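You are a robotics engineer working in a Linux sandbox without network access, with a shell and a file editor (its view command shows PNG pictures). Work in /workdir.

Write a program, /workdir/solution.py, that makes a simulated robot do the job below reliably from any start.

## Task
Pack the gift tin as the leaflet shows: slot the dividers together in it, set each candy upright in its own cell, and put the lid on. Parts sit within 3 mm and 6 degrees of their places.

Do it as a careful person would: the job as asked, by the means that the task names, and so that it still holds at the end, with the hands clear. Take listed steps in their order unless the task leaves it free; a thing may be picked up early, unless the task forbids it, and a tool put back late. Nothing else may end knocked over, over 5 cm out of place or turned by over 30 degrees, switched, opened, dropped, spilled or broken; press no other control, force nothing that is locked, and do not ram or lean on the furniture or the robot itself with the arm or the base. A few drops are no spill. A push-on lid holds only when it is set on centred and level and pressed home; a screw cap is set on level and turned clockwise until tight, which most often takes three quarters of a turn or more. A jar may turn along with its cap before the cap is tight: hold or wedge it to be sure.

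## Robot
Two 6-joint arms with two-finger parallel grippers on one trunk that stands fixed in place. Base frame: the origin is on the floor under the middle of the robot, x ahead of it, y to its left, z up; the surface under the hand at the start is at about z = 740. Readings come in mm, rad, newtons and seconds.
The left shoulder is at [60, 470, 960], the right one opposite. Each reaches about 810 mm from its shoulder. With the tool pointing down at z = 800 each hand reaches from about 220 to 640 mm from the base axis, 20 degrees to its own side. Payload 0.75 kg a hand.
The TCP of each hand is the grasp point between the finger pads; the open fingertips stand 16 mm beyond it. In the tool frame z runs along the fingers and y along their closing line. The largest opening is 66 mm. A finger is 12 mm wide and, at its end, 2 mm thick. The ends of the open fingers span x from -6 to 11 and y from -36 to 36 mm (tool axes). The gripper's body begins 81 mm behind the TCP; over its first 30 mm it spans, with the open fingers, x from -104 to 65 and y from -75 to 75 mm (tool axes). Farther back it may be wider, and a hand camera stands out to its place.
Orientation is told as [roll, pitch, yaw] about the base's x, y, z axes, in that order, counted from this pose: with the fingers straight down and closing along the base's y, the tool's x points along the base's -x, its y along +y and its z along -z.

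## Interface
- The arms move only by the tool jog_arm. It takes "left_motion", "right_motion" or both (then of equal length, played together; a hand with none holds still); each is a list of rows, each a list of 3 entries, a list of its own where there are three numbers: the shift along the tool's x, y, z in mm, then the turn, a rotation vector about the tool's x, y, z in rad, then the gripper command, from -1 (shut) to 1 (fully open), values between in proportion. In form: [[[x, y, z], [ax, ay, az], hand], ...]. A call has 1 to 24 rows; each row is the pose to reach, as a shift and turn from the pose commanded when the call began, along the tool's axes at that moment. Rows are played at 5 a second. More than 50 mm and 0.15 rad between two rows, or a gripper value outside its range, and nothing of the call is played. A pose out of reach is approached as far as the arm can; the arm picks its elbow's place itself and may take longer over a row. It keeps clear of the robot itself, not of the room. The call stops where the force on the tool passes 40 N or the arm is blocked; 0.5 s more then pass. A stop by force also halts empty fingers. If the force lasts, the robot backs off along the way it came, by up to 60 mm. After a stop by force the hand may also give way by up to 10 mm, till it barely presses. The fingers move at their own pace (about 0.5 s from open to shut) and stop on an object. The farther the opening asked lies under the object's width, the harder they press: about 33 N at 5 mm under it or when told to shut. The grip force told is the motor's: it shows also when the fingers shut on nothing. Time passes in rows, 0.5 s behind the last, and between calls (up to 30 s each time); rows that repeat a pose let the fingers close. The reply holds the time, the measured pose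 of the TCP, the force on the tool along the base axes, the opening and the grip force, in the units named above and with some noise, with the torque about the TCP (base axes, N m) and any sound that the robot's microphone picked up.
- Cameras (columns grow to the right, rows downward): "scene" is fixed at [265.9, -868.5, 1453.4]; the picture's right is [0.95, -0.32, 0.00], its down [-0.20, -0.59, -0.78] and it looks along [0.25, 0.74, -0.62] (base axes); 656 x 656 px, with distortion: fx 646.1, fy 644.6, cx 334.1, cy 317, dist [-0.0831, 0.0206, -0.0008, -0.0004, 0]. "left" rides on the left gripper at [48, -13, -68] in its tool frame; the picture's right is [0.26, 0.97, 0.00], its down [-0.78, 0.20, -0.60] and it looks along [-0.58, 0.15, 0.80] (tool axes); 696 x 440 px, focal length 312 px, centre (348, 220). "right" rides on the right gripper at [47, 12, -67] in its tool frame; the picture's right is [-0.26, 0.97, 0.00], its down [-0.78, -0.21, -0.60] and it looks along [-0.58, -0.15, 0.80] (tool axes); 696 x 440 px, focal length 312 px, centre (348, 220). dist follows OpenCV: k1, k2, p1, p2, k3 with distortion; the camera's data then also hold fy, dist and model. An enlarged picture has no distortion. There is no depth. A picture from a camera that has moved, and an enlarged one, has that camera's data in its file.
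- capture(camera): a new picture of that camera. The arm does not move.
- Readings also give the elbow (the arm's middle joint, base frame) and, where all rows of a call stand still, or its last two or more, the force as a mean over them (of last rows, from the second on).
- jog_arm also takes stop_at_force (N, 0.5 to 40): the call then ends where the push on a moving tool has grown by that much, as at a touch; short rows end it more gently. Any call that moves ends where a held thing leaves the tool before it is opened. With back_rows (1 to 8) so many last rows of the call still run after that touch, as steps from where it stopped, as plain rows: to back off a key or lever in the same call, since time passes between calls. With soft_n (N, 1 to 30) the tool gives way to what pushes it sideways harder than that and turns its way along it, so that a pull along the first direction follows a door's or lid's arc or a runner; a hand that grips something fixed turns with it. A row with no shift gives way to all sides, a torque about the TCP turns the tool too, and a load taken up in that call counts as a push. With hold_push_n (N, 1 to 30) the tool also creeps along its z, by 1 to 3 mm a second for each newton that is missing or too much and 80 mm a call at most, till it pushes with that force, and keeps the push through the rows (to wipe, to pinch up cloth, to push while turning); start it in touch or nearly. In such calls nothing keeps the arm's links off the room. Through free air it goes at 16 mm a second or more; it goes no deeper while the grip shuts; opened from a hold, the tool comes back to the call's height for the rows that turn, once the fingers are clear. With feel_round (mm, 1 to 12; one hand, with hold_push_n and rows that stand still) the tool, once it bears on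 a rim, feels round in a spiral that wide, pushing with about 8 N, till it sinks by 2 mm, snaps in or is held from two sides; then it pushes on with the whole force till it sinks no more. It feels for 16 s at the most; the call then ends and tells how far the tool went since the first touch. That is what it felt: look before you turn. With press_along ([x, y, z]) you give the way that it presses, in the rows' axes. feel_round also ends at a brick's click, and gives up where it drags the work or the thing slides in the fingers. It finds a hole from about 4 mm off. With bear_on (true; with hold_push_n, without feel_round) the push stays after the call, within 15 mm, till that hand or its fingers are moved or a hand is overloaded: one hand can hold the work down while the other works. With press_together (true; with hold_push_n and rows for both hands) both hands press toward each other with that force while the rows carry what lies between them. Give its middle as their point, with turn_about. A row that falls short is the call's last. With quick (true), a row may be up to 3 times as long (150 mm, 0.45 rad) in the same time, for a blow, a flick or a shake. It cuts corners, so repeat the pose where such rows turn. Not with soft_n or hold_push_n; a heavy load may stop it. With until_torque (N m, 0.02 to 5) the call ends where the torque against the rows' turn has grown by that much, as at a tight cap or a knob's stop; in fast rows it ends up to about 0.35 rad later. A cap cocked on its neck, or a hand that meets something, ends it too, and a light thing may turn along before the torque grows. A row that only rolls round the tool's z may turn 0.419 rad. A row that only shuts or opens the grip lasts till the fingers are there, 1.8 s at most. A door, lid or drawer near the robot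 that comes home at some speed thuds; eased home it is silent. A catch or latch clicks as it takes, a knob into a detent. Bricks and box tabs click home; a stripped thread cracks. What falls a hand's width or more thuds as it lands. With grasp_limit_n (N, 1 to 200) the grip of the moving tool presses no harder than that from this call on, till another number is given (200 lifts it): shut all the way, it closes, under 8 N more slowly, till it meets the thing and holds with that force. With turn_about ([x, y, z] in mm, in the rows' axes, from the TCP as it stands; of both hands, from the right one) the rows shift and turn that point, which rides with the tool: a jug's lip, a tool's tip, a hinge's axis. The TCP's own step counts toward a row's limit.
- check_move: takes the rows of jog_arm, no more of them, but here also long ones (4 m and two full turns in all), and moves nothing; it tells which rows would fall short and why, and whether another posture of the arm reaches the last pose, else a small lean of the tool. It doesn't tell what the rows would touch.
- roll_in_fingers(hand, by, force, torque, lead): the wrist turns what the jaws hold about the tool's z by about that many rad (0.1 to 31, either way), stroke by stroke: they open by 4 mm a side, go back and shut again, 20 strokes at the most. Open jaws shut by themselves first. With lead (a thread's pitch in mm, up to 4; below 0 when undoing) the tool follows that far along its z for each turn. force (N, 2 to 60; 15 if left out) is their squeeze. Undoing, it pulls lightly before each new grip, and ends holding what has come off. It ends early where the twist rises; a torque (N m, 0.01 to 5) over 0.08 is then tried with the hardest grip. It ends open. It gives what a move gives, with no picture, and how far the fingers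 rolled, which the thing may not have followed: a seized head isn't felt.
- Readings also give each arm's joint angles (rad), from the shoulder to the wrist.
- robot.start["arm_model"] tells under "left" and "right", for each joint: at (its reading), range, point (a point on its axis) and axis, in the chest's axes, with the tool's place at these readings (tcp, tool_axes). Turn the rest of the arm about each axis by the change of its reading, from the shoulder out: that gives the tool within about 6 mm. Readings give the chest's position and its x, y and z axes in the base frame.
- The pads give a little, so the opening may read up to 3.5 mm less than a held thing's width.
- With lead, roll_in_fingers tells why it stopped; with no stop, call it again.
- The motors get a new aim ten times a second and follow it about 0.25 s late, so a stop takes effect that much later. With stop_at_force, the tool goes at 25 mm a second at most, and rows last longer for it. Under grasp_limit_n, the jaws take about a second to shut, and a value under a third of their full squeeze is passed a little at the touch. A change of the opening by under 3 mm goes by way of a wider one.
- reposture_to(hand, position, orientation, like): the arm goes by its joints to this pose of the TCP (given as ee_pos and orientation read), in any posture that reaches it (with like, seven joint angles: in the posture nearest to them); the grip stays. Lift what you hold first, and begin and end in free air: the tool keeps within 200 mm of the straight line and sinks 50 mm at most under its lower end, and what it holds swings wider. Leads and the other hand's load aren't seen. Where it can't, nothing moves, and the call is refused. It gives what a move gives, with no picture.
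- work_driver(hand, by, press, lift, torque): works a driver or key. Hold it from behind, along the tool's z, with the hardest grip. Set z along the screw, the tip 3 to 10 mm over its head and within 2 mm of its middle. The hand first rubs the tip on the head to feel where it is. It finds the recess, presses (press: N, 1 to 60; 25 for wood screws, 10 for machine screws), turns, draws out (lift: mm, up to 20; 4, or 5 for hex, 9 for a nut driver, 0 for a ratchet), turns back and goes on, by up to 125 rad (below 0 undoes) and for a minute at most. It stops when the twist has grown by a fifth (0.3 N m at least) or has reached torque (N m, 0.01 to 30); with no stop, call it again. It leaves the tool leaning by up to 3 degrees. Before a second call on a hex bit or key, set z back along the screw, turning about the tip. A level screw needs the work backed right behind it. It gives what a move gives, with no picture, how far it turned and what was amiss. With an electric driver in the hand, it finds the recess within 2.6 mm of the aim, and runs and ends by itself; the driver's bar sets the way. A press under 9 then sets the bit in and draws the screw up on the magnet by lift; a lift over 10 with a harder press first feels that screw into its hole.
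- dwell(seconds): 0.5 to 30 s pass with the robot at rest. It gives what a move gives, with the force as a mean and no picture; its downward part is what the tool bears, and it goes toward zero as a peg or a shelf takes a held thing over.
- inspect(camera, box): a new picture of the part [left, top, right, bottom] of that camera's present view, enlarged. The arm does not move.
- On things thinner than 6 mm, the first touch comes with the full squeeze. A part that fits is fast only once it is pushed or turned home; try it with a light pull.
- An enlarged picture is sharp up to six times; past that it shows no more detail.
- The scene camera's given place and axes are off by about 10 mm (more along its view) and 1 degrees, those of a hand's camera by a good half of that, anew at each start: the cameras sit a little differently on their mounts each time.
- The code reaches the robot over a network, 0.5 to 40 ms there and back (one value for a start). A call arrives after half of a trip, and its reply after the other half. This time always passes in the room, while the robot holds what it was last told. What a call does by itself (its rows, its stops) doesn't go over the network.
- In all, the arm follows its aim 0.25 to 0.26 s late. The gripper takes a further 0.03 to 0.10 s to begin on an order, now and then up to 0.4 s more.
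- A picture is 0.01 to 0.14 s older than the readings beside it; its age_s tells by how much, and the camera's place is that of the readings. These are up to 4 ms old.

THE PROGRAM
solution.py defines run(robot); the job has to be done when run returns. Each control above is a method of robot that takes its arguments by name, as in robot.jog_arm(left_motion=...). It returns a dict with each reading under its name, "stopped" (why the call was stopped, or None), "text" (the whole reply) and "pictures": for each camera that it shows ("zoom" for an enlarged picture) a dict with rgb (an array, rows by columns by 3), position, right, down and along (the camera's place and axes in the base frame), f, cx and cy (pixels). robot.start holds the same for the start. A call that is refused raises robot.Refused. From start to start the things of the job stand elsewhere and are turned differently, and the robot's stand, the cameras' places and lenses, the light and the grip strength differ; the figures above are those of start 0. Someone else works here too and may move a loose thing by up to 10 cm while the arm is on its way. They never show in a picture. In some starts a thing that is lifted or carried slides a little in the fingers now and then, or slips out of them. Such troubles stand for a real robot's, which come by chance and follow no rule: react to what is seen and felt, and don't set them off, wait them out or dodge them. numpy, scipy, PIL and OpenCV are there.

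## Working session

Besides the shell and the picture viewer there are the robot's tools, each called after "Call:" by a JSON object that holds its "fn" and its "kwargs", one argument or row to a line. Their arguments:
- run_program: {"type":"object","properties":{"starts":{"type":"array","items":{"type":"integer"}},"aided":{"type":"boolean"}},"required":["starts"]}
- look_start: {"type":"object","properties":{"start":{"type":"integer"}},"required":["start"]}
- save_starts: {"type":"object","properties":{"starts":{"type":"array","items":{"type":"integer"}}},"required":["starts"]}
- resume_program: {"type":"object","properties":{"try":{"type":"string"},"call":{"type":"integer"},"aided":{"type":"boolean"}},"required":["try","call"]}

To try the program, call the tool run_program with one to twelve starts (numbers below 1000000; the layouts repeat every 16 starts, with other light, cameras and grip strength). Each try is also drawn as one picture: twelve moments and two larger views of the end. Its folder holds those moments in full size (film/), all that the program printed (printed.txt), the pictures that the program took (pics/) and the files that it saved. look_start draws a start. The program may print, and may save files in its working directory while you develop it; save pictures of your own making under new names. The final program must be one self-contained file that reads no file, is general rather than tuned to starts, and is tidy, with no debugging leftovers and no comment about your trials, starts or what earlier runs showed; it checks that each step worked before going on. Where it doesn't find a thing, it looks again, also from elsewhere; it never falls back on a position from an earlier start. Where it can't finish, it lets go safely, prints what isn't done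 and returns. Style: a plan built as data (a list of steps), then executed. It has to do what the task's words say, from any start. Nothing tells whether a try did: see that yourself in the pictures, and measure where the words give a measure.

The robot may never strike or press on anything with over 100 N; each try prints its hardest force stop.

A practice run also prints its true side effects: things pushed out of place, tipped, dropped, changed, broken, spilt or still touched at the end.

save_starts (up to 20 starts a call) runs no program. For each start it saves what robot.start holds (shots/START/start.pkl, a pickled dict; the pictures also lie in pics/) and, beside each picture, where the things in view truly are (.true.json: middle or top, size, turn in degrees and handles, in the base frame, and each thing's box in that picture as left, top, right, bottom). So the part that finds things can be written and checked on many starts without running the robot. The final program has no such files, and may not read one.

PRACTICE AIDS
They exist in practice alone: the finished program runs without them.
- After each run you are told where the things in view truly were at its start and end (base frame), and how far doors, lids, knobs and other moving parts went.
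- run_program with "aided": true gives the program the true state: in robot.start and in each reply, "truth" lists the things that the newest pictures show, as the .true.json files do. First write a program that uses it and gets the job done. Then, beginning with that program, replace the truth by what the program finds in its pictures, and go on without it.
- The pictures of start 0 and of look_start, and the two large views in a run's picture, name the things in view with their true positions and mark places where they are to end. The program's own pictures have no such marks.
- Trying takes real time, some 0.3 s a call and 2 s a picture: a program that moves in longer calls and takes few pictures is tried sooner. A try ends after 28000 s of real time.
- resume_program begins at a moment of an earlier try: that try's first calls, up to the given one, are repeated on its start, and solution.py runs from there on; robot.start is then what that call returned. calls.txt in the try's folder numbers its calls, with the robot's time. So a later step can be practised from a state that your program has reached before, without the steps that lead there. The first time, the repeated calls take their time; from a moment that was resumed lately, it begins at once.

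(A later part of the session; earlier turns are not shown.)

```bash
cd /workdir && cat src/p3_vision.py
```

```text
# ------------------------------------------------------------------------------------ vision

def camera_pose(picture):
    u, _, vt = np.linalg.svd(np.column_stack([picture[k] for k in ('right', 'down', 'along')]))
    return frame(picture['position'], u @ vt)


def zoom_box(picture, points):
    """Part of a camera's view, of the same shape, that holds these points of its own frame."""
    size = np.array(picture['rgb'].shape[1::-1], float)
    pixels = picture['f'] * points[:, :2] / np.maximum(points[:, 2:], 1)
    pixels = np.clip(pixels + (picture['cx'], picture['cy']), 0, size)
    extent = size * np.clip((np.ptp(pixels, axis=0) / size).max(), 0.2, 1)
    low = np.clip((pixels.min(0) + pixels.max(0) - extent) / 2, 0, size - extent)
    return [int(v) for v in np.r_[low, low + extent]]


def redness(rgb):
    return (rgb[..., 0] - 2 * rgb[..., 1] + rgb[..., 2]) / (rgb.sum(-1) + 30)


def warmth(rgb):
    return (rgb[..., 0] - 1.2 * rgb[..., 1]) / 255


def crimson(rgb):
    return np.minimum(redness(rgb), 0.25) + np.clip(warmth(rgb), 0, 0.25)


def yellowness(rgb):
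    return (rgb[..., 1] - rgb[..., 2]) / (rgb.sum(-1) + 30)


def vividness(rgb):
    return np.maximum(rgb[..., 0] - rgb[..., 1], rgb[..., 1] - rgb[..., 2]) / 255


def darkness(rgb):
    return -np.log(rgb.sum(-1) + 40)


def ramp(values, low, high):
    """-1 at low, 1 at high."""
    return np.clip(2 * (values - low) / (high - low) - 1, -1, 1)


class View:
    """A picture, the true pose of its camera and a mask of what is not hidden in it."""

    def __init__(self, picture, pose, joints):
        self.rgb = picture['rgb']
        self.pose, self.joints, self.f = pose, joints, float(picture['f'])
        self.centre = np.array([picture['cx'], picture['cy']]) - 0.5
        self.clear = np.pad(np.ones(np.subtract(self.rgb.shape[:2], 4), np.uint8), 2)

    def depth(self, points):
        return (points - self.pose[:3, 3]) @ self.pose[:3, 2]

    def pixels(self, points):
        local = (points - self.pose[:3, 3]) @ self.pose[:3, :3]
        return self.centre + self.f * local[..., :2] / np.maximum(local[..., 2:], 1)

    def colour(self, pixels):
        return cv2.remap(self.rgb.astype(np.float32), pixels.astype(np.float32), None, cv2.INTER_LINEAR,
                         borderMode=cv2.BORDER_REPLICATE)

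    def shows(self, pixels):
        return cv2.remap(self.clear, pixels.astype(np.float32), None, cv2.INTER_NEAREST) > 0

    def hide(self, points, margin):
        """Mask out the convex body that these points span."""
        points = points[self.depth(points) > 3]
        if len(points) > 2:
            pad = margin * self.f / self.depth(points).max()
            pixels = self.pixels(points)[:, None] + pad * corners((-1, 1), (-1, 1), [0])[:, :2]
            hull = cv2.convexHull(np.clip(pixels, -2e4, 2e4).reshape(-1, 2).astype(np.int32))
            cv2.fillConvexPoly(self.clear, hull, 0)

    def unmasked(self):
        view = copy.copy(self)
        view.clear = np.pad(np.ones(np.subtract(self.rgb.shape[:2], 4), np.uint8), 2)
        return view

    def without(self, parts, whole=False):
        """The same view with these parts masked out; if whole, with their hollows too."""
        view = copy.copy(self)
        view.clear = self.clear.copy()
        for part in parts:
            for piece in [part.hull()] if whole else part.opaque():
                view.hide(apply(part.pose, piece), margin=1.5 if part.packed else 6)
        return view

    def from_above(self, area, z, pitch):
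        """The level plane at height z as a map (rows along y), and where it is in sight."""
        x, y = np.meshgrid(*(np.arange(low, high, pitch) for low, high in area))
        pixels = self.pixels(np.dstack([x, y, np.full_like(x, z, float)]))
        return self.colour(pixels), self.shows(pixels)


def search(views, pattern, area, yaws, pitch):
    """Best pose of a pattern on an area of the table, and its score from -1 to 1.

    A pattern is a list of (height, feature, points, weight): at that height the feature,
    a function of the colour, is expected at these points.
    """
    half = math.ceil(max(norm(points, axis=1).max() for _, _, points, _ in pattern) / pitch)
    wide = [(low - half * pitch, high + half * pitch) for low, high in area]
    maps = {}
    for z, feature in {layer[:2] for layer in pattern}:
        planes = [view.from_above(wide, z, pitch) for view in views]
        total = sum(feature(rgb) * seen for rgb, seen in planes)
        count = sum(seen for _, seen in planes)
        mean = np.where(count > 0, total / np.maximum(count, 1), total.sum() / max(1, count.sum()))
        maps[z, feature] = cv2.GaussianBlur(mean.astype(np.float32), (0, 0), 0.7)
    found = []
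    for yaw in yaws:
        kernels = {key: np.zeros((2 * half + 1,) * 2, np.float32) for key in maps}
        for z, feature, points, weight in pattern:
            cells = np.round(points @ spin(2, yaw)[:2, :2].T / pitch).astype(int) + half
            np.add.at(kernels[z, feature], (cells[:, 1], cells[:, 0]), weight / len(cells))
        score = sum(cv2.matchTemplate(maps[key], kernels[key], cv2.TM_CCORR) for key in maps)
        _, top, _, (i, j) = cv2.minMaxLoc(score)
        found.append((top, area[0][0] + i * pitch, area[1][0] + j * pitch, yaw))
    top, x, y, yaw = max(found)
    return flat(x, y, TABLE, yaw), top / sum(abs(weight) for *_, weight in pattern)


def seek(view, pixels, normals, spans, feature, contrast):
    """Offset along each normal, within its span, at which the feature falls, and whether it does."""
    reach = math.ceil(spans.max())
    t = np.arange(-reach - 3, reach + 3.01, 0.5)
    path = pixels[:, None] + t[None, :, None] * normals[:, None]
    beside = normals[:, None, ::-1] * (1, -1)
    profile = sum(view.colour(path + k * beside) for k in (-1, 0, 1)) / 3
    values, rows = feature(profile), np.arange(len(pixels))
    away = abs(t[6:-6]) / spans[:, None]
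    fall = (values[:, 3:-9] - values[:, 9:-3]) * (away <= 1)
    pick = (np.minimum(fall, 3 * contrast) * (1 - 0.5 * away ** 2) + 0.05 * fall).argmax(1)
    window = rows[:, None], pick[:, None] + np.arange(1, 12)
    found = (fall[rows, pick] > contrast) & view.shows(path)[window].all(1)
    near = profile[window]
    level = np.einsum('nkc,nc->nk', near, near[:, 2] - near[:, 8])
    slope = level[:, :-2] - level[:, 2:]
    peak = slope[:, 1:-1].argmax(1) + 1
    a, b, c = (slope[rows, peak + k] for k in (-1, 0, 1))
    fine = np.clip(0.5 * (a - c) / np.minimum(a - 2 * b + c, -1e-6), -1, 1)
    return t[6:-6][pick] + 0.5 * (peak - 4 + fine), found


def strokes(segments, spacing=4.0):
    """Points, tangents and outward directions along (start, end, outward) segments."""
    rows = []
    for start, end, outward in segments:
        along = np.subtract(end, start)
        for share in np.linspace(0, 1, max(3, int(norm(along) / spacing))):
            rows.append((start + share * along, unit(along), outward))
    return np.array(rows, float).transpose(1, 0, 2)


@dataclass
class Fit:
    pose: np.ndarray
    information: np.ndarray     # about shifts and turns along the pose's own axes
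    matched: int                # points of the outline that lie on an edge in the picture
    in_sight: int

    @property
    def share(self):
        return self.matched / max(1, self.in_sight)


def fit(views, guess, outline, spread, reaches):
    """Move a body until its outline lies on the edges in the pictures.

    outline(view, pose) gives points, tangents and outward directions in the body's frame, the
    feature that falls across them and its least step.  spread is the uncertainty of the guess;
    reaches tell how far, in mm, edges are sought in each round.
    """
    pose, prior = guess, np.diag(1 / np.square(spread))
    for reach in reaches:
        marks = []
        for view in views:
            (points, tangents, outward), feature, contrast = outline(view, pose)
            if len(points) == 0:
                return Fit(pose, np.zeros((6, 6)), 0, 0)
            pixels = view.pixels(apply(pose, points))
            normals = unit(view.pixels(apply(pose, points + tangents)) - pixels)[:, ::-1] * (1, -1)
            side = ((view.pixels(apply(pose, points + outward)) - pixels) * normals).sum(1)
            normals *= np.sign(side)[:, None]
            shown = view.shows(pixels[None])[0]
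            spans = np.clip(reach * view.f / np.maximum(view.depth(apply(pose, points)), 1), 2, 60)
            offsets, found = seek(view, pixels, normals, spans, feature, contrast)
            marks.append((view, points, pixels + offsets[:, None] * normals, normals, found, shown, spans / 4))
        found, in_sight, slack = (np.concatenate([m[k] for m in marks]) for k in (4, 5, 6))

        def misses(motion):
            moved = pose @ nudge(motion)
            return np.concatenate([((view.pixels(apply(moved, points)) - edges) * normals).sum(1)
                                   for view, points, edges, normals, *_ in marks])

        for _ in range(4):
            miss, J = slopes(misses, np.zeros(6), POSE_STEPS)
            weights = found / (1 + (miss / slack) ** 2) ** 2 / (4 * slack) ** 2
            information = J.T @ (J * weights[:, None])
            pull = J.T @ (weights * miss) + prior @ twist(inv(guess) @ pose)
            pose = pose @ nudge(-np.linalg.solve(information + prior, pull))
    matched = int((found & (abs(miss) < 2 * slack)).sum())
    return Fit(pose, information, matched, int(in_sight.sum()))


def likeliest(views, poses, shifts, outline, count=1):
    """Those of the shifted poses at which the outline best parts its inside from its outside."""
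    scores = np.zeros((len(poses), len(shifts)))
    for (k, pose), view in itertools.product(enumerate(poses), views):
        (points, _, outward), feature, contrast = outline(view, pose)
        if len(points):
            inner, outer = (view.pixels(apply(pose, shifts[:, None] + points + side * outward))
                            for side in (-1.2, 1.2))
            step = feature(view.colour(inner)) - feature(view.colour(outer))
            scores[k] += (np.clip(step / contrast, -3, 3) * view.shows(inner) * view.shows(outer)).sum(1)
    ranking = np.argsort(-scores.ravel())[:count]
    return [poses[k // len(shifts)] @ frame(shifts[k % len(shifts)]) for k in ranking]


def best(fits):
    return max(fits, key=lambda result: result.matched)


def spread_of(shift, height, tilt, turn):
    return np.array([shift, shift, height, tilt * DEG, tilt * DEG, turn * DEG])


def around(T, reach):
    return [(T[k, 3] - reach, T[k, 3] + reach) for k in (0, 1)]


def ring(half_x, half_y):
    """Points round a rectangle."""
    t = np.linspace(-1, 1, 60)
    return np.vstack([np.column_stack(np.broadcast_arrays(*pair)) for s in (-1, 1)
                      for pair in ((t * half_x, s * half_y), (s * half_x, t * half_y))])


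def walls():
    """For each side of a rectangular body: its axis, and a function for an edge along it."""
    for axis, sign in itertools.product((0, 1), (1, -1)):
        def edge(offset, z, half_length, outward, axis=axis, sign=sign):
            order = [axis, 1 - axis, 2]
            return (np.array([sign * offset, -half_length, z])[order],
                    np.array([sign * offset, half_length, z])[order],
                    np.array([sign * outward, 0, 0])[order])
        yield axis, sign, edge
```

```bash
cd /workdir && cat src/p4_parts.py
```

```text
# ------------------------------------------------------------------------- shapes of the parts

# Each part's frame lies in the middle of its underside, with x along its length.
TIN, TIN_HEIGHT, TIN_WALL, TIN_FLOOR, GUIDE_HEIGHT = (91.0, 83.0), 42.0, 3.0, 3.0, 19.5
LID, LID_HEIGHT, LID_WINDOW, LID_SEAT = (94.6, 86.6), 13.2, (81.8, 73.8), 31.0
KNOB_RADIUS, KNOB_NECK, KNOB_TOP = 13.0, 7.9, 38.0
CELL = (176 / 3, 160 / 3)
DIVIDER_LENGTH, DIVIDER_HEIGHT, DIVIDER_CHAMFER = {'long divider': 174.0, 'short divider': 158.0}, 20.0, 2.5
RACK, RACK_HEIGHT, RACK_FLOOR = (95.0, 75.0), 14.0, 6.0
RACK_SLOTS = [('long divider', -60), ('short divider', -20), ('long divider', 20), ('short divider', 60)]
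TRAY, TRAY_HEIGHT, TRAY_FLOOR = 117.5, 9.0, 4.0
CANDIES = {'praline': 4, 'chocolate': 2, 'divinity': 2, 'truffle': 1}
CANDY_RADIUS, CANDY_HEIGHT, CUP_HEIGHT, CUP_MOUTH, CUP_FOOT = 17.5, 29.5, 18.0, 16.0, 13.7
RESTING_TILTS = (81, 100, 142, 180)     # of a toppled candy, in degrees: on its side, ..., on its head
DOME = ((15.5, 19.5, 0.3), (14.8, 21, 0.6), (13.5, 22.5, 1), (12, 23.8, 1.5), (4, 29, 4), (1, 29.5, 20))
PECAN, TRUFFLE = ((12.7, 7.8, 4.1), 1.84), ((15.3, 15.3, 14.2), 2)     # half axes, roundness
TIN_TOP = np.vstack([corners(*[(-side, 0, side) for side in TIN], [TIN_HEIGHT]),
                     corners(*[(-side, 0, side) for side in CELL], [CANDY_HEIGHT])])
WORK_AREA, CANDY_AREA = ((230, 800), (-600, 500)), ((210, 800), (-650, 430))


def is_red(rgb):
    return ramp(redness(rgb), 0.04, 0.16)


def is_pale(rgb):
    return ramp(yellowness(rgb), 0.12, 0.0)


def is_golden(rgb):
    return ramp(yellowness(rgb), 0.0, 0.25)


def divider_pattern(kind, y=0):
    sign, half = 1 if kind == 'short divider' else -1, DIVIDER_LENGTH[kind] / 2 - 2
    along, beyond = np.linspace(-half, half, 170), np.r_[-half - 12:-half - 3, half + 4:half + 13]
    z = TABLE + RACK_FLOOR + DIVIDER_HEIGHT
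    return [(z, is_golden, corners(along, (y - 0.6, y + 0.6), [0])[:, :2], sign),
            (z, is_golden, corners(along, (y - 4, y + 4), [0])[:, :2], -0.9 * sign),
            (z, is_golden, corners(beyond, [y], [0])[:, :2], -0.1 * sign)]


TIN_PATTERN = [(TABLE + 8, is_red, ring(89.5, 81.5), 1), (TABLE + 37, is_red, ring(89.5, 81.5), 1),
               (TABLE + 23, is_pale, np.vstack([ring(15, 15), ring(35, 30)]), 0.7)]
LID_PATTERN = [(TABLE + LID_HEIGHT, is_red, ring(88, 80), 1),
               (TABLE + LID_HEIGHT, is_red, np.vstack([ring(72, 64), ring(112, 104)]), -1)]
TRAY_PATTERN = [(TABLE + 7, is_pale, ring(113, 113), 1), (TABLE + 7, is_pale, ring(126, 126), -1)]
LEAFLET_PATTERN = [(TABLE, is_pale, corners((6, 14), np.arange(-200, 201, 4), [0])[:, :2], 1),
                   (TABLE, is_pale, corners((-6, -14), np.arange(-200, 201, 4), [0])[:, :2], -1)]
SEARCHES = {'lid': (LID_PATTERN, WORK_AREA, np.arange(0, 180, 4) * DEG, 4),
            'tray': (TRAY_PATTERN, WORK_AREA, np.arange(0, 90, 3) * DEG, 4),
            'leaflet': (LEAFLET_PATTERN, ((600, 850), (-400, 300)), np.arange(-20, 21, 2) * DEG, 4)}
FOOTING = {'leaflet': frame(rotation=spin(1, 27 * DEG)) @ frame((50, 0, 0))}     # it leans back


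def tin_outline(view, pose, inside=None):
    """Edges of the red walls, at the rim and on the white floor; inside masks the tin's contents."""
    eye, segments = (inv(pose) @ view.pose)[:3, 3], []
    for axis, sign, edge in walls():
        outer, length = TIN[axis], TIN[1 - axis] - 10
        from_outside = math.atan2(sign * eye[axis] - outer + 1, eye[2] - TIN_HEIGHT) / DEG
        segments += [edge(outer, TIN_HEIGHT, length, 1)] * (from_outside < 15)
        segments += [edge(outer - 1.9, TIN_HEIGHT, length, -1)] * (from_outside > -22)
        segments += [edge(outer - 2.9, TIN_FLOOR + 0.7, length, -1)] * (from_outside < -8)
    marks = strokes(segments)
    on_rim = marks[0, :, 2] > TIN_HEIGHT / 2
    at_rim = marks[0] + (eye - marks[0]) * (TIN_HEIGHT - marks[0, :, 2:]) / (eye[2] - marks[0, :, 2:])
    in_sight = (abs(at_rim[:, :2]) < np.subtract(TIN, 4)).all(1)
    if inside:
        in_sight &= inside.shows(inside.pixels(apply(pose, marks[0]))[None])[0]
    return marks[:, on_rim | in_sight], redness, 0.04


def fit_fingers(view, tool, width):
    """Where the tool is in its own camera's picture, from the edges of the dark fingers."""
    edges = [((6.1, 3.0, TIP - 2.3), (11.5, 14.2, TIP - 28.6), (1, 0.3, 0)),
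             ((3.7, 0.05, TIP), (-2.6, 0, TIP - 0.2), (0, -1, 0.3)),
             ((-5.3, 0.3, TIP - 3.4), (-23.5, 5.4, TIP - 53.6), (-1, -1, 0))]
    shift = np.array([[0, width / 2, 0], [0, width / 2, 0], [0, 0, 0]])
    marks = strokes([(edge + shift) * (1, sign, 1) for edge in edges for sign in (1, -1)], 1.5)
    view = view.unmasked()

    def outline(*_):
        return marks, darkness, 0.4

    guesses = likeliest([view], [tool], corners(*[np.arange(-20, 21, 2.0)] * 3), outline, 3)
    return best(fit([view], guess, outline, spread_of(6, 6, 1, 1), (3, 2, 1, 0.6)) for guess in guesses)


def lid_outline(view, pose):
    """Edges of the red frame, round the outside and along the window, and the foot of the knob."""
    eye, segments = (inv(pose) @ view.pose)[:3, 3], []
    for axis, sign, edge in walls():
        near = sign * eye[axis] > LID[axis]
        segments += [edge(LID[axis], 0 if near else LID_HEIGHT - 0.2, LID[1 - axis] - 12, 1),
                     edge(LID_WINDOW[axis], LID_HEIGHT, LID_WINDOW[1 - axis] - 7, -1)]
    facing = spokes(range(-60, 61, 10), math.atan2(eye[1], eye[0]))
    foot = [KNOB_NECK * facing + (0, 0, LID_HEIGHT - 0.3), np.cross((0, 0, 1), facing), facing]
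    return np.concatenate([strokes(segments), foot], 1), vividness, 0.1


def fit_lid(view, guess, reach, tilt):
    """A lid that lies within reach mm of the guess, tilted by about so many degrees at most."""
    steps = np.arange(-reach, reach + 0.1, 2)
    turns = [guess @ flat(0, 0, 0, yaw * DEG) for yaw in np.arange(-15, 15.1, 1.5)]
    rough = likeliest([view], turns, corners(steps, steps, [0]), lid_outline)
    return best(fit([view], pose, lid_outline, spread_of(4, 3 + tilt, tilt, 2), (10, 6, 4, 2, 1))
                for pose in (guess, *rough))


def divider_outline(kind, tips=False):
    """The top edge of a divider, which is brighter and whiter or more golden than all round it.

    With tips, only its last stretch at either end, and the lack of it just beyond.
    """
    half, sign = DIVIDER_LENGTH[kind] / 2, 1 if kind == 'short divider' else -1
    top, tip = DIVIDER_HEIGHT, DIVIDER_HEIGHT - DIVIDER_CHAMFER
    sides = [((8 - half, y, top), (half - 8, y, top), (0, y, 0)) for y in (1, -1)]
    ends = [((x * half, -0.3, tip), (x * half, 0.3, tip), (x, 0, 0)) for x in (1, -1)]
    marks = np.concatenate([strokes(sides), strokes(ends, 0.1)], 1)
    if tips:
        marks = strokes([((x * (half + 0.5 * way), y, tip), (x * (half + 12 * way), y, tip), (0, -way * y, 0))
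                         for x, y, way in corners(*[(1, -1)] * 3)], 1)

    def feature(rgb):
        return np.log(rgb[..., 1] + 20) + 3 * sign * (yellowness(rgb) - np.minimum(redness(rgb), 0.05))

    return lambda *_: (marks, feature, 0.08)


def fit_divider(views, guess, kind, across, height):
    """The line of a divider whose place is known to within so many mm across it and in height."""
    steps, outline = np.arange(-across, across + 0.1), divider_outline(kind)
    turns = [guess @ flat(0, 0, 0, yaw * DEG) for yaw in steps / 2]
    rough = likeliest(views, turns, corners([0], steps, [0]), outline)
    return fit(views, rough[0], outline, spread_of(3, height, 0.1, 2) * (0.01, 1, 1, 1, 1, 1), (3, 2, 1.2, 0.8))


def fit_loose_divider(view, guess, kind):
    """A divider in the rack: first its line, then both ends, whatever its apparent length."""
    pose = fit_divider([view], guess, kind, 12, 0.5).pose
    sight = (inv(pose) @ view.pose)[:3, 3] - (0, 0, DIVIDER_HEIGHT)
    shifts = np.array([(along, 0, 0) + up * sight / sight[2] for along in range(-20, 21) for up in range(-7, 8)])
    rough = likeliest([view], [pose], shifts, divider_outline(kind, tips=True))
    seen = fit([view], rough[0], divider_outline(kind), spread_of(2, 3, 0.1, 2), (2, 1.2, 0.8))
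    seen.pose = seen.pose @ frame((guess[2, 3] - seen.pose[2, 3]) * sight / sight[2])
    return seen


def candy_outline(kind):
    """Silhouette of the pecan on a candy, or of as much of the truffle as its cup shows."""
    axes, power = TRUFFLE if kind == 'truffle' else PECAN
    middle = np.array([0, 0, CANDY_HEIGHT - axes[2]])
    feature, contrast = {'truffle': (crimson, 0.1), 'chocolate': (warmth, 0.02)}.get(kind, (redness, 0.035))

    def outline(view, pose):
        eye = (inv(pose) @ view.pose)[:3, 3]
        sight = unit(eye - middle)
        across, angles = unit(np.cross(sight, (1, 0.01, 0))), np.arange(0, 360, 6)[:, None] * DEG
        normals = np.cos(angles) * across + np.sin(angles) * np.cross(sight, across)
        rays = normals * axes / norm(normals * axes, power, axis=1, keepdims=True)
        points = middle + axes * np.sign(rays) * abs(rays) ** (power - 1)
        at_rim = points + (eye - points) * (CUP_HEIGHT - points[:, 2:]) / (eye[2] - points[:, 2:])
        beyond = norm(at_rim[:, :2], axis=1) / CUP_MOUTH
        hidden = (points[:, 2] < CUP_HEIGHT) & (beyond > 1)
        at_rim[:, :2] /= beyond[:, None]
        points[hidden] = at_rim[hidden]
        return np.array([points, np.cross(sight, normals), normals]), feature, contrast
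    return outline


def candy_kind(view, pose):
    """The sort of a candy, by the colour of its top and of the side of its dome that faces the camera."""
    eye = (inv(pose) @ view.pose)[:3, 3]
    facing = spokes(range(-70, 71, 10), math.atan2(eye[1], eye[0]))
    top, dome = (np.median(view.colour(view.pixels(apply(pose, spots))[None])[0], 0) for spots in
                 (corners((-6, -3, 0, 3, 6), (-3, 3), [28]), 13 * facing + (0, 0, 21)))
    if redness(top) > 0.25:
        return 'truffle'
    if dome.sum() < 0.9 * top.sum():
        return 'chocolate'
    return 'praline' if yellowness(dome) > 0.1 else 'divinity'


def fit_candy(views, guess, kind, reach, turn):
    """A candy that stands within reach mm and turn degrees of the guess."""
    steps, outline = np.arange(-reach, reach + 0.1, 1.5), candy_outline(kind)
    turns = [0] if kind == 'truffle' else np.arange(-turn, turn + 1, 15) * DEG
    rough = likeliest(views, [guess @ flat(0, 0, 0, yaw) for yaw in turns], corners(steps, steps, [0]), outline)
    return fit(views, rough[0], outline, spread_of(3, 0.1, 0.1, 15), (3, 2.2, 2.2) if kind == 'truffle' else (2.5, 1.5, 1))


def identify(view, guess, reach):
    """The sort of the candy that stands within reach mm of the guess, and its fit."""
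    fits = {kind: fit_candy([view], guess, kind, reach, 90) for kind in ('praline', 'chocolate', 'truffle')}
    kind = candy_kind(view, best(fits.values()).pose)
    return kind, fits.get(kind, fits['praline'])


def red_spots(view, area):
    """Places of red or pecan-brown spots, the size of a candy's top."""
    pitch = 1.5
    rgb, seen = view.from_above(area, TABLE + 27, pitch)
    red = np.minimum(redness(rgb), 0.25)
    core = cv2.GaussianBlur(red, (0, 0), 3.5 / pitch)
    halo = cv2.circle(np.zeros((33, 33), np.uint8), (16, 16), 15, 1, 2)
    contrast = (core - cv2.dilate(core * seen, halo)) * cv2.erode(seen.astype(np.uint8), np.ones((15, 15)))
    peaks = (contrast > 0.045) & (contrast == cv2.dilate(contrast, np.ones((21, 21))))
    return [(area[0][0] + i * pitch, area[1][0] + j * pitch) for j, i in np.argwhere(peaks)]


def round_spots(views, area):
    """Places that show a closed outline the size of a candy, the clearest first."""
    pitch, total, weight = 1.5, 0, 0
    grid = np.dstack(np.meshgrid(*(np.arange(low, high, pitch) for low, high in area)))
    for view in views:
        rgb, seen = view.from_above(area, TABLE + 19, pitch)
        dy, dx = np.gradient(cv2.GaussianBlur(np.log(rgb + 25), (0, 0), 0.7), axis=(0, 1))
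        edges = []
        for x, y, _ in spokes(range(0, 360, 30)):
            ends = [(round(16 + x * radius / pitch), round(16 + y * radius / pitch)) for radius in (12, 21)]
            edges.append(cv2.dilate(np.float32(np.minimum(norm(dx * x + dy * y, axis=2), 0.12)),
                                    cv2.line(np.zeros((33, 33), np.uint8), *ends, 1), borderType=cv2.BORDER_REPLICATE))
        near = cv2.erode(np.uint8(seen), np.ones((9, 9))) / (1 + (norm(grid - view.pose[:2, 3], axis=2) / 200) ** 4)
        total, weight = total + near * np.log(0.4 + 40 * np.sort(edges, 0)[:2].mean(0)), weight + near
    closed = np.float32(total / (weight + 0.05))
    score = cv2.GaussianBlur(closed, (0, 0), 2) - 0.6 * cv2.GaussianBlur(closed, (0, 0), 15)
    peaks = (score > 0.1) & (score == cv2.dilate(score, np.ones((25, 25))))
    return [flat(x, y, TABLE) for x, y in grid[peaks][np.argsort(-score[peaks])]]


def resting(spot, heading, tilt):
    """Pose of a candy over a spot, tilted towards a heading; both angles are in degrees."""
    middle = spot[:3, 3] + (0, 0, 16.5 if tilt else CANDY_HEIGHT / 2)
    return frame(middle, spin(2, heading * DEG) @ spin(1, tilt * DEG)) @ frame((0, 0, -CANDY_HEIGHT / 2))


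def grain(view, scale, blur):
    """The direction of the edges at each pixel, as a double angle; scale is in pixels to the mm."""
    smooth = cv2.GaussianBlur(np.log(np.float32(view.rgb) + 25), (0, 0), blur * scale)
    down, right = np.gradient(smooth * scale, axis=(0, 1))
    tensor = np.stack([down ** 2 - right ** 2, -2 * down * right, down ** 2 + right ** 2], 2).sum(3)
    tensor = cv2.GaussianBlur(tensor, (0, 0), 0.6 * scale)
    return np.float32(tensor[..., :2] / (tensor[..., 2:] + 0.00025) * view.clear[..., None])


def cup_lines(eye):
    """Point, tangent and weight for the pleats of a toppled candy's cup, and for its rims and dome."""
    sight, flare = unit(eye - (0, 0, CANDY_HEIGHT / 2)), (CANDY_RADIUS - 0.4 - CUP_FOOT) / CUP_HEIGHT
    pleats, rims = [], []
    for spoke in spokes(range(0, 360, 10)):
        foot, slope, tangent = CUP_FOOT * spoke, flare * spoke + (0, 0, 1), (-spoke[1], spoke[0], 0)
        facing = (spoke - (0, 0, flare)) @ sight > 0
        pleats += [(*foot + z * slope, *slope, 1 if 0 < z < CUP_HEIGHT else -1) for z in (-4, 3, 7, 11, 15, 22) if facing]
        rims += [(*foot + z * slope, *tangent, 1.5) for z in (0, CUP_HEIGHT) if facing or z == 0 and sight[2] < -0.2]
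    if sight[2] > -0.4:
        across = unit(np.cross(sight, (0, 0, 1)))
        rims += [(*radius * side + (0, 0, z), *unit((0, 0, 1) - taper * side), 2)
                 for radius, z, taper in DOME for side in (across, -across)]
    return np.array(pleats), np.array(rims)


def fit_toppled(view, guesses, reach):
    """The likeliest pose of a toppled candy within reach mm of one of the guesses; None if none shows."""
    scale, steps = view.f / view.depth(guesses[0][:3, 3]), np.arange(-reach, reach + 0.1, 1.5)
    fields, shifts = (grain(view, scale, 0.2), grain(view, scale, 0.9)), corners(steps, steps, [0])
    top, found = 0.6, None
    for guess in guesses:
        scores, full = 0, 0
        for directions, lines in zip(fields, cup_lines((inv(guess) @ view.pose)[:3, 3])):
            points, ahead = apply(guess, lines[:, :3]), apply(guess, lines[:, :3] + lines[:, 3:6])
            x, y = unit(view.pixels(ahead) - view.pixels(points)).T
            seen = cv2.remap(directions, np.float32(view.pixels(points + shifts[:, None])), None, cv2.INTER_LINEAR)
            scores += (seen * np.column_stack([x * x - y * y, 2 * x * y]) * lines[:, 6:]).sum((1, 2))
            full += np.maximum(lines[:, 6], 0).sum()
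        if scores.max() / full > top:
            top, found = scores.max() / full, frame(shifts[scores.argmax()]) @ guess
    LOG('   toppled', top, found is not None and found[:3, 2])
    return found
```

```bash
cd /workdir && cat src/p5_calibration.py src/p6_world.py src/p6z_planner.py
```

```text
# ------------------------------------------------------------------------------- calibration

def whitener(information, floor):
    """Matrix that turns the error of a measured pose into standard deviations."""
    covariance = inv(information + np.diag([1e-6] * 3 + [1e-2] * 3)) + np.diag(np.square(floor))
    return np.linalg.cholesky(inv(covariance)).T


def finger_misfit(arm, camera, weigh, x):
    return weigh @ twist(camera @ inv(arm.camera_mount(x)))


def tin_misfit(arm, q, tin, weigh, x):
    error = inv(arm.camera_at(q, x[:-3]) @ tin) @ flat(x[-3], x[-2], TABLE, x[-1])
    return weigh @ twist(error if error[0, 0] > 0 else HALF_TURN @ error)


class Calibration:
    """Least-squares fit of both arms' errors to their pictures of the tin and their fingers."""

    def __init__(self, arms):
        self.arms = arms
        self.places = []        # x, y and yaw of every place at which the tin was seen
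        self.sightings = []     # (arm, place or None, function that gives the misfit)
        self.covariance = np.diag(np.tile(CALIBRATION_SPREAD, len(arms)) ** 2)

    def columns(self, arm):
        size = len(CALIBRATION_SPREAD)
        return np.arange(size) + size * self.arms.index(arm)

    def add_fingers(self, arm, view, seen):
        weigh = whitener(seen.information, spread_of(0.2, 0.2, 0.1, 0.1))
        self.sightings.append((arm, None, functools.partial(finger_misfit, arm, inv(seen.pose) @ view.pose, weigh)))
        self.solve()

    def add_tin(self, arm, view, seen):
        """Learn from a picture of the tin, at its last place or at a new one; returns that place."""
        weigh = whitener(seen.information, spread_of(0.3, 0.3, 0.1, 0.1))
        misfit = functools.partial(tin_misfit, arm, view.joints, inv(view.pose) @ seen.pose, weigh)
        if not self.places or self.surprise(arm, misfit) > 7:
            self.places.append(np.array([*seen.pose[:2, 3], yaw_of(seen.pose)]))
        self.sightings.append((arm, len(self.places) - 1, misfit))
        self.solve()
        x, y, yaw = self.places[-1]
        return flat(x, y, TABLE, yaw)

    def surprise(self, arm, misfit):
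        """By how many standard deviations a sighting misses the last place of the tin."""
        used = np.r_[self.columns(arm), -3, -2, -1]
        error, J = slopes(misfit, np.r_[arm.calibration, self.places[-1]], [1e-5] * len(used))
        return math.sqrt(error @ inv(np.eye(6) + J @ self.covariance[np.ix_(used, used)] @ J.T) @ error)

    def solve(self, rounds=3):
        known = len(self.arms) * len(CALIBRATION_SPREAD)
        x = np.concatenate([arm.calibration for arm in self.arms] + self.places)
        spread = np.r_[np.tile(CALIBRATION_SPREAD, len(self.arms)), [300, 300, 1] * len(self.places)]
        for _ in range(rounds):
            normal, pull = np.diag(spread ** -2.0), x / spread ** 2 * (np.arange(len(x)) < known)
            for arm, place, misfit in self.sightings:
                used = self.columns(arm)
                if place is not None:
                    used = np.r_[used, known + 3 * place + np.arange(3)]
                error, J = slopes(misfit, x[used], spread[used] * 1e-4)
                weight = 1 / math.sqrt(1 + error @ error / 12)
                normal[np.ix_(used, used)] += weight * J.T @ J
                pull[used] += weight * J.T @ error
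            x = x - np.linalg.solve(normal, pull)
        for arm in self.arms:
            arm.calibration = x[self.columns(arm)]
        self.places, self.covariance = list(x[known:].reshape(-1, 3)), inv(normal)

    def doubt(self, arm, T, tin):
        """How much a picture of the tin from this tool pose would teach."""
        q, used = arm.joints(T), self.columns(arm)
        seen = inv(tin) @ arm.camera_at(q)
        _, J = slopes(lambda x: twist(seen @ inv(arm.camera_at(q, x)) @ tin),
                      arm.calibration, CALIBRATION_SPREAD * 1e-4)
        J = J / spread_of(0.4, 0.6, 0.2, 0.15)[:, None]
        return np.linalg.slogdet(np.eye(6) + J @ self.covariance[np.ix_(used, used)] @ J.T)[1]


# --------------------------------------------------------------------- clearances and grips

# The upright prisms that make up each thing: half length, half width, corner radius, top, wall.
SOLID = 999.0
SHAPES = {
    'tin': [(*TIN, 0, TIN_HEIGHT, TIN_WALL), (*TIN, 0, TIN_FLOOR, SOLID)],
    'thick walls': [(TIN[0] + 30, TIN[1] + 30, 0, TIN_HEIGHT, TIN_WALL + 30)],
    'thick cell': [(CELL[0] / 2 + 30, CELL[1] / 2 + 30, 0, DIVIDER_HEIGHT, 31)],
    'lid': [(*LID, 0, LID_HEIGHT, SOLID), (*[KNOB_RADIUS] * 3, KNOB_TOP, SOLID)],
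    'rack': [(*RACK, 0, RACK_HEIGHT, SOLID)],
    'tray': [(TRAY, TRAY, 0, TRAY_HEIGHT, 6), (TRAY, TRAY, 0, TRAY_FLOOR, SOLID)],
    'leaflet': [(50, 260, 0, 310, SOLID)],
    **{kind: [(length / 2, 1, 0, DIVIDER_HEIGHT, SOLID)] for kind, length in DIVIDER_LENGTH.items()},
    **{kind: [(*[CANDY_RADIUS] * 3, CUP_HEIGHT, SOLID), (14, 14, 14, CANDY_HEIGHT, SOLID)]
       for kind in CANDIES},
}


@dataclass(frozen=True)
class Handling:
    """How a kind of part is held."""
    sites: tuple        # points to pinch, each with the heading of the hand in degrees
    depth: float        # how far the fingertips reach past that point
    leans: tuple
    width: float        # of the part between the pads
    approach: float     # opening on the way down to it
    release: float      # opening to let it go
    squeeze: float      # N
    hover: float        # how far over the grip the fingers are clear of it


def all_round(height):
    return tuple(((0, 0, height), heading) for heading in range(0, 360, 10))


WALL_SITES = tuple(((x * (TIN[0] - 1.5), y * (TIN[1] - 1.5), TIN_HEIGHT - 10), 90 * abs(x) + turn)
                   for x, y in ((1, 0), (-1, 0), (0, 1), (0, -1)) for turn in (0, 180))
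EDGE_SITES = tuple(((0, 0, DIVIDER_HEIGHT - 4), heading) for heading in (0, 180))
HANDLING = {
    'tin': Handling(WALL_SITES, 12, range(-20, 31, 10), TIN_WALL, 30, 24, 200, 36),
    'lid': Handling(all_round(KNOB_TOP - 7), 9, range(0, 36, 5), 25, 46, 42, 200, 30),
    **{kind: Handling(EDGE_SITES, 5, range(-20, 21, 5), 2, 16, 12, 200, 24) for kind in DIVIDER_LENGTH},
    **{kind: Handling(all_round(17.5), 4.5, (-20, -15, -10, 0, 10, 15, 20, 30, 40, 45, 50, 55), 32.8, 48, 37, 20, 30)
       for kind in CANDIES},
}


def bars(inner, outer, height):
    """The corners of the four sides of a rectangular frame."""
    return [np.vstack([edge(offset[axis], z, outer[1 - axis], 0)[:2] for z in (0, height) for offset in (inner, outer)])
            for axis, _, edge in walls()]


@dataclass(eq=False)
class Part:
    kind: str
    pose: np.ndarray
    place: np.ndarray = None    # where it belongs in the tin's frame, once it is there
    tries: int = 0              # at setting it there

    @property
    def packed(self):
        return self.place is not None

    @property
    def toppled(self):
        return self.kind in CANDIES and tilt_of(self.pose) > 45 * DEG

    @property
    def middle(self):
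        return self.pose @ frame((0, 0, CANDY_HEIGHT / 2 * (self.kind in CANDIES)))

    def hull(self):
        """Points on the edges of the part, in its own frame."""
        rings = []
        for half_x, half_y, radius, top, _ in SHAPES[self.kind]:
            outline = radius * unit(ring(1, 1)[::15]) if radius else ring(half_x, half_y)[::5]
            outline = np.vstack([outline, -outline])
            rings += [np.column_stack([outline, np.full(len(outline), z)]) for z in (0, top)]
        return np.vstack(rings)

    def surroundings(self, radii=1.7):
        """Points round a candy, for an enlarged picture to take in."""
        return self.middle[:3, 3] + self.hull() * (radii, radii, 1) - (0, 0, CANDY_HEIGHT / 2)

    def opaque(self):
        """The convex pieces of the part that hide what lies behind them."""
        if self.kind == 'tin':
            return bars(np.subtract(TIN, TIN_WALL), TIN, TIN_HEIGHT)
        if self.kind == 'lid':
            knob = corners(*[(-KNOB_RADIUS, KNOB_RADIUS)] * 2, (LID_HEIGHT, KNOB_TOP))
            return bars(LID_WINDOW, LID, LID_HEIGHT) + [knob]
        return [self.hull()]

    def margin(self, points, prism=0):
        """Horizontal distance of points from the part's outline, below zero inside it."""
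        half_x, half_y, radius, *_ = SHAPES[self.kind][prism]
        pose = levelled(self.middle) if self.toppled else self.pose
        local = abs((points - pose[:3, 3]) @ pose[:3, :2]) + radius
        return outside(local[..., 0] - half_x, local[..., 1] - half_y) - radius

    def distance(self, points):
        if self.toppled:
            return norm(points - self.middle[:3, 3], axis=-1) - CANDY_RADIUS - 2
        heights, distances = (points - self.pose[:3, 3]) @ self.pose[:3, 2], []
        for prism, (*_, top, wall) in enumerate(SHAPES[self.kind]):
            side = self.margin(points, prism)
            distances.append(outside(np.maximum(side, -side - wall), heights - top))
        return np.min(distances, 0)

    def grips(self, boxed):
        """Tool poses, in the part's frame, at which it can be held, each with its drawback.

        A toppled candy is held across its axis, to be turned; boxed in a cell, any way that fits.
        """
        handling = HANDLING[self.kind]
        if not self.toppled:
            poor_view = 0.2 if self.kind in CANDIES else 0      # for each degree of forward lean
            return [(frame(site, pointing_down(heading * DEG, lean * DEG)) @ frame((0, 0, handling.depth - TIP)),
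                     poor_view * max(lean, 0)) for site, heading in handling.sites for lean in handling.leans]
        middle = inv(self.pose) @ flat(*self.middle[:3, 3], math.atan2(self.pose[1, 2], self.pose[0, 2]))
        ways = (itertools.product(range(0, 360, 10), (-20, 0, 20), (0, 2, -2), [4]) if boxed
                else itertools.product((0, 180), range(-45, 56, 5), [0], [6]))
        return [(middle @ frame(rotation=pointing_down(heading * DEG, lean * DEG)) @ frame((0, aside, depth - TIP)),
                 abs(aside)) for heading, lean, aside, depth in ways]


def holds(arm, part, firmly=False):
    """Whether the shut fingers stand as far apart as this part keeps them."""
    leeway = 8 if part.toppled else 1.8 if firmly and part.kind in CANDIES else 5
    return arm.width > 0.2 and abs(arm.width - HANDLING[part.kind].width) < leeway


def centred(grip, kind):
    """The grip as it is once the pads have drawn the part into their middle."""
    part = inv(grip)
    if kind in DIVIDER_LENGTH:
        normal = part[:3, 1] * np.sign(part[1, 1])
        part[:3, :3] = rotv(np.cross(normal, (0, 1, 0))) @ part[:3, :3]
    if kind != 'tin':
        part[1, 3] -= apply(part, HANDLING[kind].sites[0][0])[1]
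    return inv(part)


def upright(T, grip):
    """The tool pose, turned about the wrist till the held part is level."""
    axes = (levelled(T @ inv(grip)) @ grip)[:3, :3]
    return frame(T[:3, 3] + HAND * (axes[:, 2] - T[:3, 2]), axes)


def clearance(points, parts):
    """Least distance of a set of points from the table, the beam and the parts, up to 30 mm."""
    points = points[points[:, 2] < TABLE + 300]
    low, high = points.min(0, initial=1e4), points.max(0, initial=-1e4)
    least = min(30, low[2] - TABLE, outside(*(points[:, ::2] - BEAM).T).min(initial=30))
    for part in parts:
        size = math.hypot(*SHAPES[part.kind][0][:2]) + 30
        if (low[:2] - size < part.pose[:2, 3]).all() and (part.pose[:2, 3] < high[:2] + size).all():
            least = min(least, part.distance(points).min())
    return least


def standing(pose, parts):
    """The pose at the height of what a candy there stands on."""
    for part in parts:
        floor = {'tray': TRAY_FLOOR, 'tin': TIN_FLOOR, 'rack': RACK_HEIGHT, 'lid': LID_HEIGHT}.get(part.kind)
        if floor and part.margin(pose[:3, 3]) < 0:
            return levelled(pose, TABLE + floor)
    return levelled(pose, TABLE)


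def in_tin(part, parts):
    return any(tin.kind == 'tin' and tin is not part and tin.margin(part.middle[:3, 3]) < 0 for tin in parts)


def vacant(spot, parts):
    """Whether the known parts leave room for a candy at a spot."""
    return clearance(raised(spot, 25)[None, :3, 3], parts) > 12


def find_candies(views, others):
    """The upright candies besides the other parts, each measured in the nearest view that shows it well."""
    views = [view.without(p for p in others if p.packed or p.kind in ('tin', 'lid', 'leaflet')) for view in views]
    spots = [(norm(view.pose[:3, 3] - (x, y, TABLE)), flat(x, y, TABLE), view)
             for view in views for x, y in red_spots(view, CANDY_AREA)]
    found = []
    for distance, spot, view in sorted(spots, key=lambda entry: entry[0]):
        if distance < 480 and all(apart(spot, part.pose) > 31 for part in found):
            kind, seen = identify(view, standing(spot, others), 6)
            if seen.matched > 28 and vacant(seen.pose, others):
                found.append(Part(kind, levelled(seen.pose)))
    return found


def find_rack(views, rack, dividers):
    """Correct the poses of the rack and of the dividers that are left in it."""
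    slots = [(part.kind, inv(rack.pose) @ part.pose) for part in dividers]
    pattern = [layer for kind, slot in slots for layer in divider_pattern(kind, slot[1, 3])]
    area, turn = (WORK_AREA, 180) if len(slots) == len(RACK_SLOTS) else (around(rack.pose, 110), 30)
    poses = [rack.pose, search(views, pattern, area, yaw_of(rack.pose) + np.arange(-turn, turn, 3) * DEG, 3)[0]]
    options = [(pose, [fit_divider(views, pose @ slot, kind, 6, 2) for kind, slot in slots]) for pose in poses]
    rack.pose, fits = max(options, key=lambda option: sum(seen.matched for seen in option[1]))
    for part, (_, slot), seen in zip(dividers, slots, fits):
        LOG('   rack', part.kind, seen.matched, seen.share)
        part.pose = levelled(seen.pose, slot[2, 3] + TABLE) if seen.share > 0.4 else rack.pose @ slot


# ---------------------------------------------------------------------------------- planning

STEEP = 16      # degrees; a hand that leans farther forward sees too little to set a candy well


@dataclass
class Transfer:
    score: float
    arm: Arm
    part: Part
    grip: np.ndarray
    goal: np.ndarray
    opening: float              # of the fingers on the way down to the part
    place: np.ndarray = None    # the goal in the tin's frame, for parts that are packed
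    origin: Part = None         # the part as it was before it was picked up


def obstacles(part, parts):
    """What a hand at a part must keep clear of; round a cell, thick walls show any overlap in full."""
    if part.kind not in CANDIES or not in_tin(part, parts):
        return parts
    tin = next(tin.pose for tin in parts if tin.kind == 'tin')
    cell = np.round((inv(tin) @ part.middle)[:2, 3] / CELL) * CELL
    return [*parts, Part('thick walls', tin), Part('thick cell', tin @ flat(*cell, TIN_FLOOR))]


def ease(arm, T, opening, others, least_room):
    """How well a hand can work at a pose, by its room, its reach and its luck; -inf where it can't."""
    slack = min(arm.slack(T), arm.slack(raised(T, 60)))
    room = clearance(apply(T, hand_points(opening)), others) if slack > 0.035 else -math.inf
    if room < least_room:
        return -math.inf
    mishaps = sum(apart(T, snag) < 20 and norm(gap(T, snag)[3:]) < 15 * DEG for snag in arm.snags)
    return (min(room, 4) + min(room, 2) + 12 * min(slack, 0.3) + 4 * min(arm.joints(T)[2], 1.1)
            - 6 * T[2, 2] - 8 * mishaps)


def turned(kind, goal):
    """All poses that come to the same for this kind of part."""
    return [goal @ flat(0, 0, 0, yaw * DEG) for yaw in range(0, 360, 30 if kind == 'truffle' else 180)]


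def plan_transfer(arms, part, goals, parts, most_lean=90):
    """The easiest way to take a part to one of the goals in a single grip, or None."""
    others, handling = [other for other in parts if other is not part], HANDLING[part.kind]
    boxed, chosen = in_tin(part, parts), None
    opening, least_room = (handling.release + 2, -7 if part.toppled else -4) if boxed else (handling.approach, 1)
    near_part, near_goal = (obstacles(Part(part.kind, pose), others) for pose in (part.pose, goals[0]))
    grips = [(grip, drawback) for grip, drawback in part.grips(boxed) if -grip[2, 0] <= math.sin(most_lean * DEG)]
    for arm, (grip, drawback) in itertools.product(arms, grips):
        picking = ease(arm, part.pose @ grip, opening, near_part, least_room) - drawback
        for goal in goals if picking > -math.inf else ():
            score = picking + 1.5 * ease(arm, goal @ grip, handling.release, near_goal, -0.2)
            if score > (chosen.score if chosen else -math.inf):
                chosen = Transfer(score, arm, part, grip, goal, opening)
    return chosen


def strain(arm, pose, easy):
    """By how much a place lies beyond an arm's easy reach."""
    return max(0, apart(arm.base, pose) - easy)


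def free_spots(candy, parts, picker, placer):
    """Free places for a candy among the other things, the handiest for the two arms first."""
    others = [other for other in parts if other is not candy]
    loose = np.float32([part.pose[:2, 3] for part in parts if part.kind != 'leaflet'])
    covered, spots = cv2.convexHull(loose), []
    for x, y in itertools.product(range(290, 620, 20), range(-420, 300, 20)):
        spot = standing(flat(x, y, TABLE), others)
        room = min(abs(part.margin(spot[:3, 3])) if part.kind == 'tray' else part.margin(spot[:3, 3])
                   for part in others)
        if room > 40 and cv2.pointPolygonTest(covered, (x, y), True) > -10:
            cost = strain(picker, spot, 560) + strain(placer, spot, 500) + 0.1 * apart(spot, candy.pose)
            spots.append((cost - min(room, 60), spot))
    return [spot for _, spot in sorted(spots, key=lambda entry: entry[0])]


def plan_restaging(arms, candy, goals, parts, reserved=()):
    """A transfer of a candy to a free place from which a steep grip takes it on to one of the goals.

    A toppled candy is turned as nearly upright on the way as one grip allows.
    """
    routes = [free_spots(candy, [*parts, *reserved], picker, placer) for picker in arms[::-1] for placer in arms[::-1]]
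    others = [other for other in parts if other is not candy]
    tilt, step = tilt_of(candy.pose) / DEG, 30 if candy.toppled else 60
    tilts = [0] if not candy.toppled else [tilt] if in_tin(candy, parts) else [0, 20, RESTING_TILTS[0], tilt]
    for tilt, rank, spots in itertools.product(tilts, (0, 3, 6, 9, 14, 20, 30), routes):
        if rank < len(spots):
            poses = [resting(spots[rank], heading, tilt) for heading in range(0, 360, step)]
            first = plan_transfer(arms, candy, poses, parts)
            if first and (not goals or plan_transfer(arms, Part(candy.kind, first.goal), goals, others, STEEP)):
                return first
    return None


def plan_packing(arms, candidates, goals, parts):
    """The next transfer towards one of the goals; a candy goes by way of a free place for a steep grip."""
    def direct(most_lean=90):
        options = (plan_transfer(arms, part, goals, parts, most_lean) for part in candidates)
        return max(filter(None, options), key=lambda option: option.score, default=None)

    if candidates[0].kind not in CANDIES or candidates[0].packed:
        return direct()
    detours = (plan_restaging(arms, candy, goals, parts) for candy in candidates)
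    return direct(STEEP) or next(filter(None, detours), None) or direct()


def in_the_way(station, parts):
    """The loose candies that stand where the tin is to go."""
    return [part for part in parts if part.kind in CANDIES and not part.packed
            and Part('tin', station).margin(part.pose[:3, 3]) < CANDY_RADIUS + 14]


def stations(tin, arms, parts):
    """Places at which both arms can work in the tin, the handiest first."""
    fixed, hull = [p for p in parts if p is not tin and p.kind not in CANDIES], tin.hull()
    rated = [(sum(strain(arm, tin.pose, 560) for arm in arms) - 25, tin.pose)]
    for x, y, turn in itertools.product(range(340, 481, 10), range(-90, 91, 10), range(-30, 31, 10)):
        pose = flat(x, y, TABLE, yaw_of(tin.pose) + turn * DEG)
        points = apply(pose, hull)
        if points[:, 0].min() > WORK_AREA[0][0] + 20 and min(p.margin(points).min() for p in fixed) > 14:
            cost = sum(strain(arm, pose, 560) for arm in arms) + 8 * len(in_the_way(pose, parts))
            rated.append((cost + 0.03 * apart(pose, tin.pose) + 0.15 * abs(turn), pose))
    return [pose for _, pose in sorted(rated, key=lambda entry: entry[0])]
```

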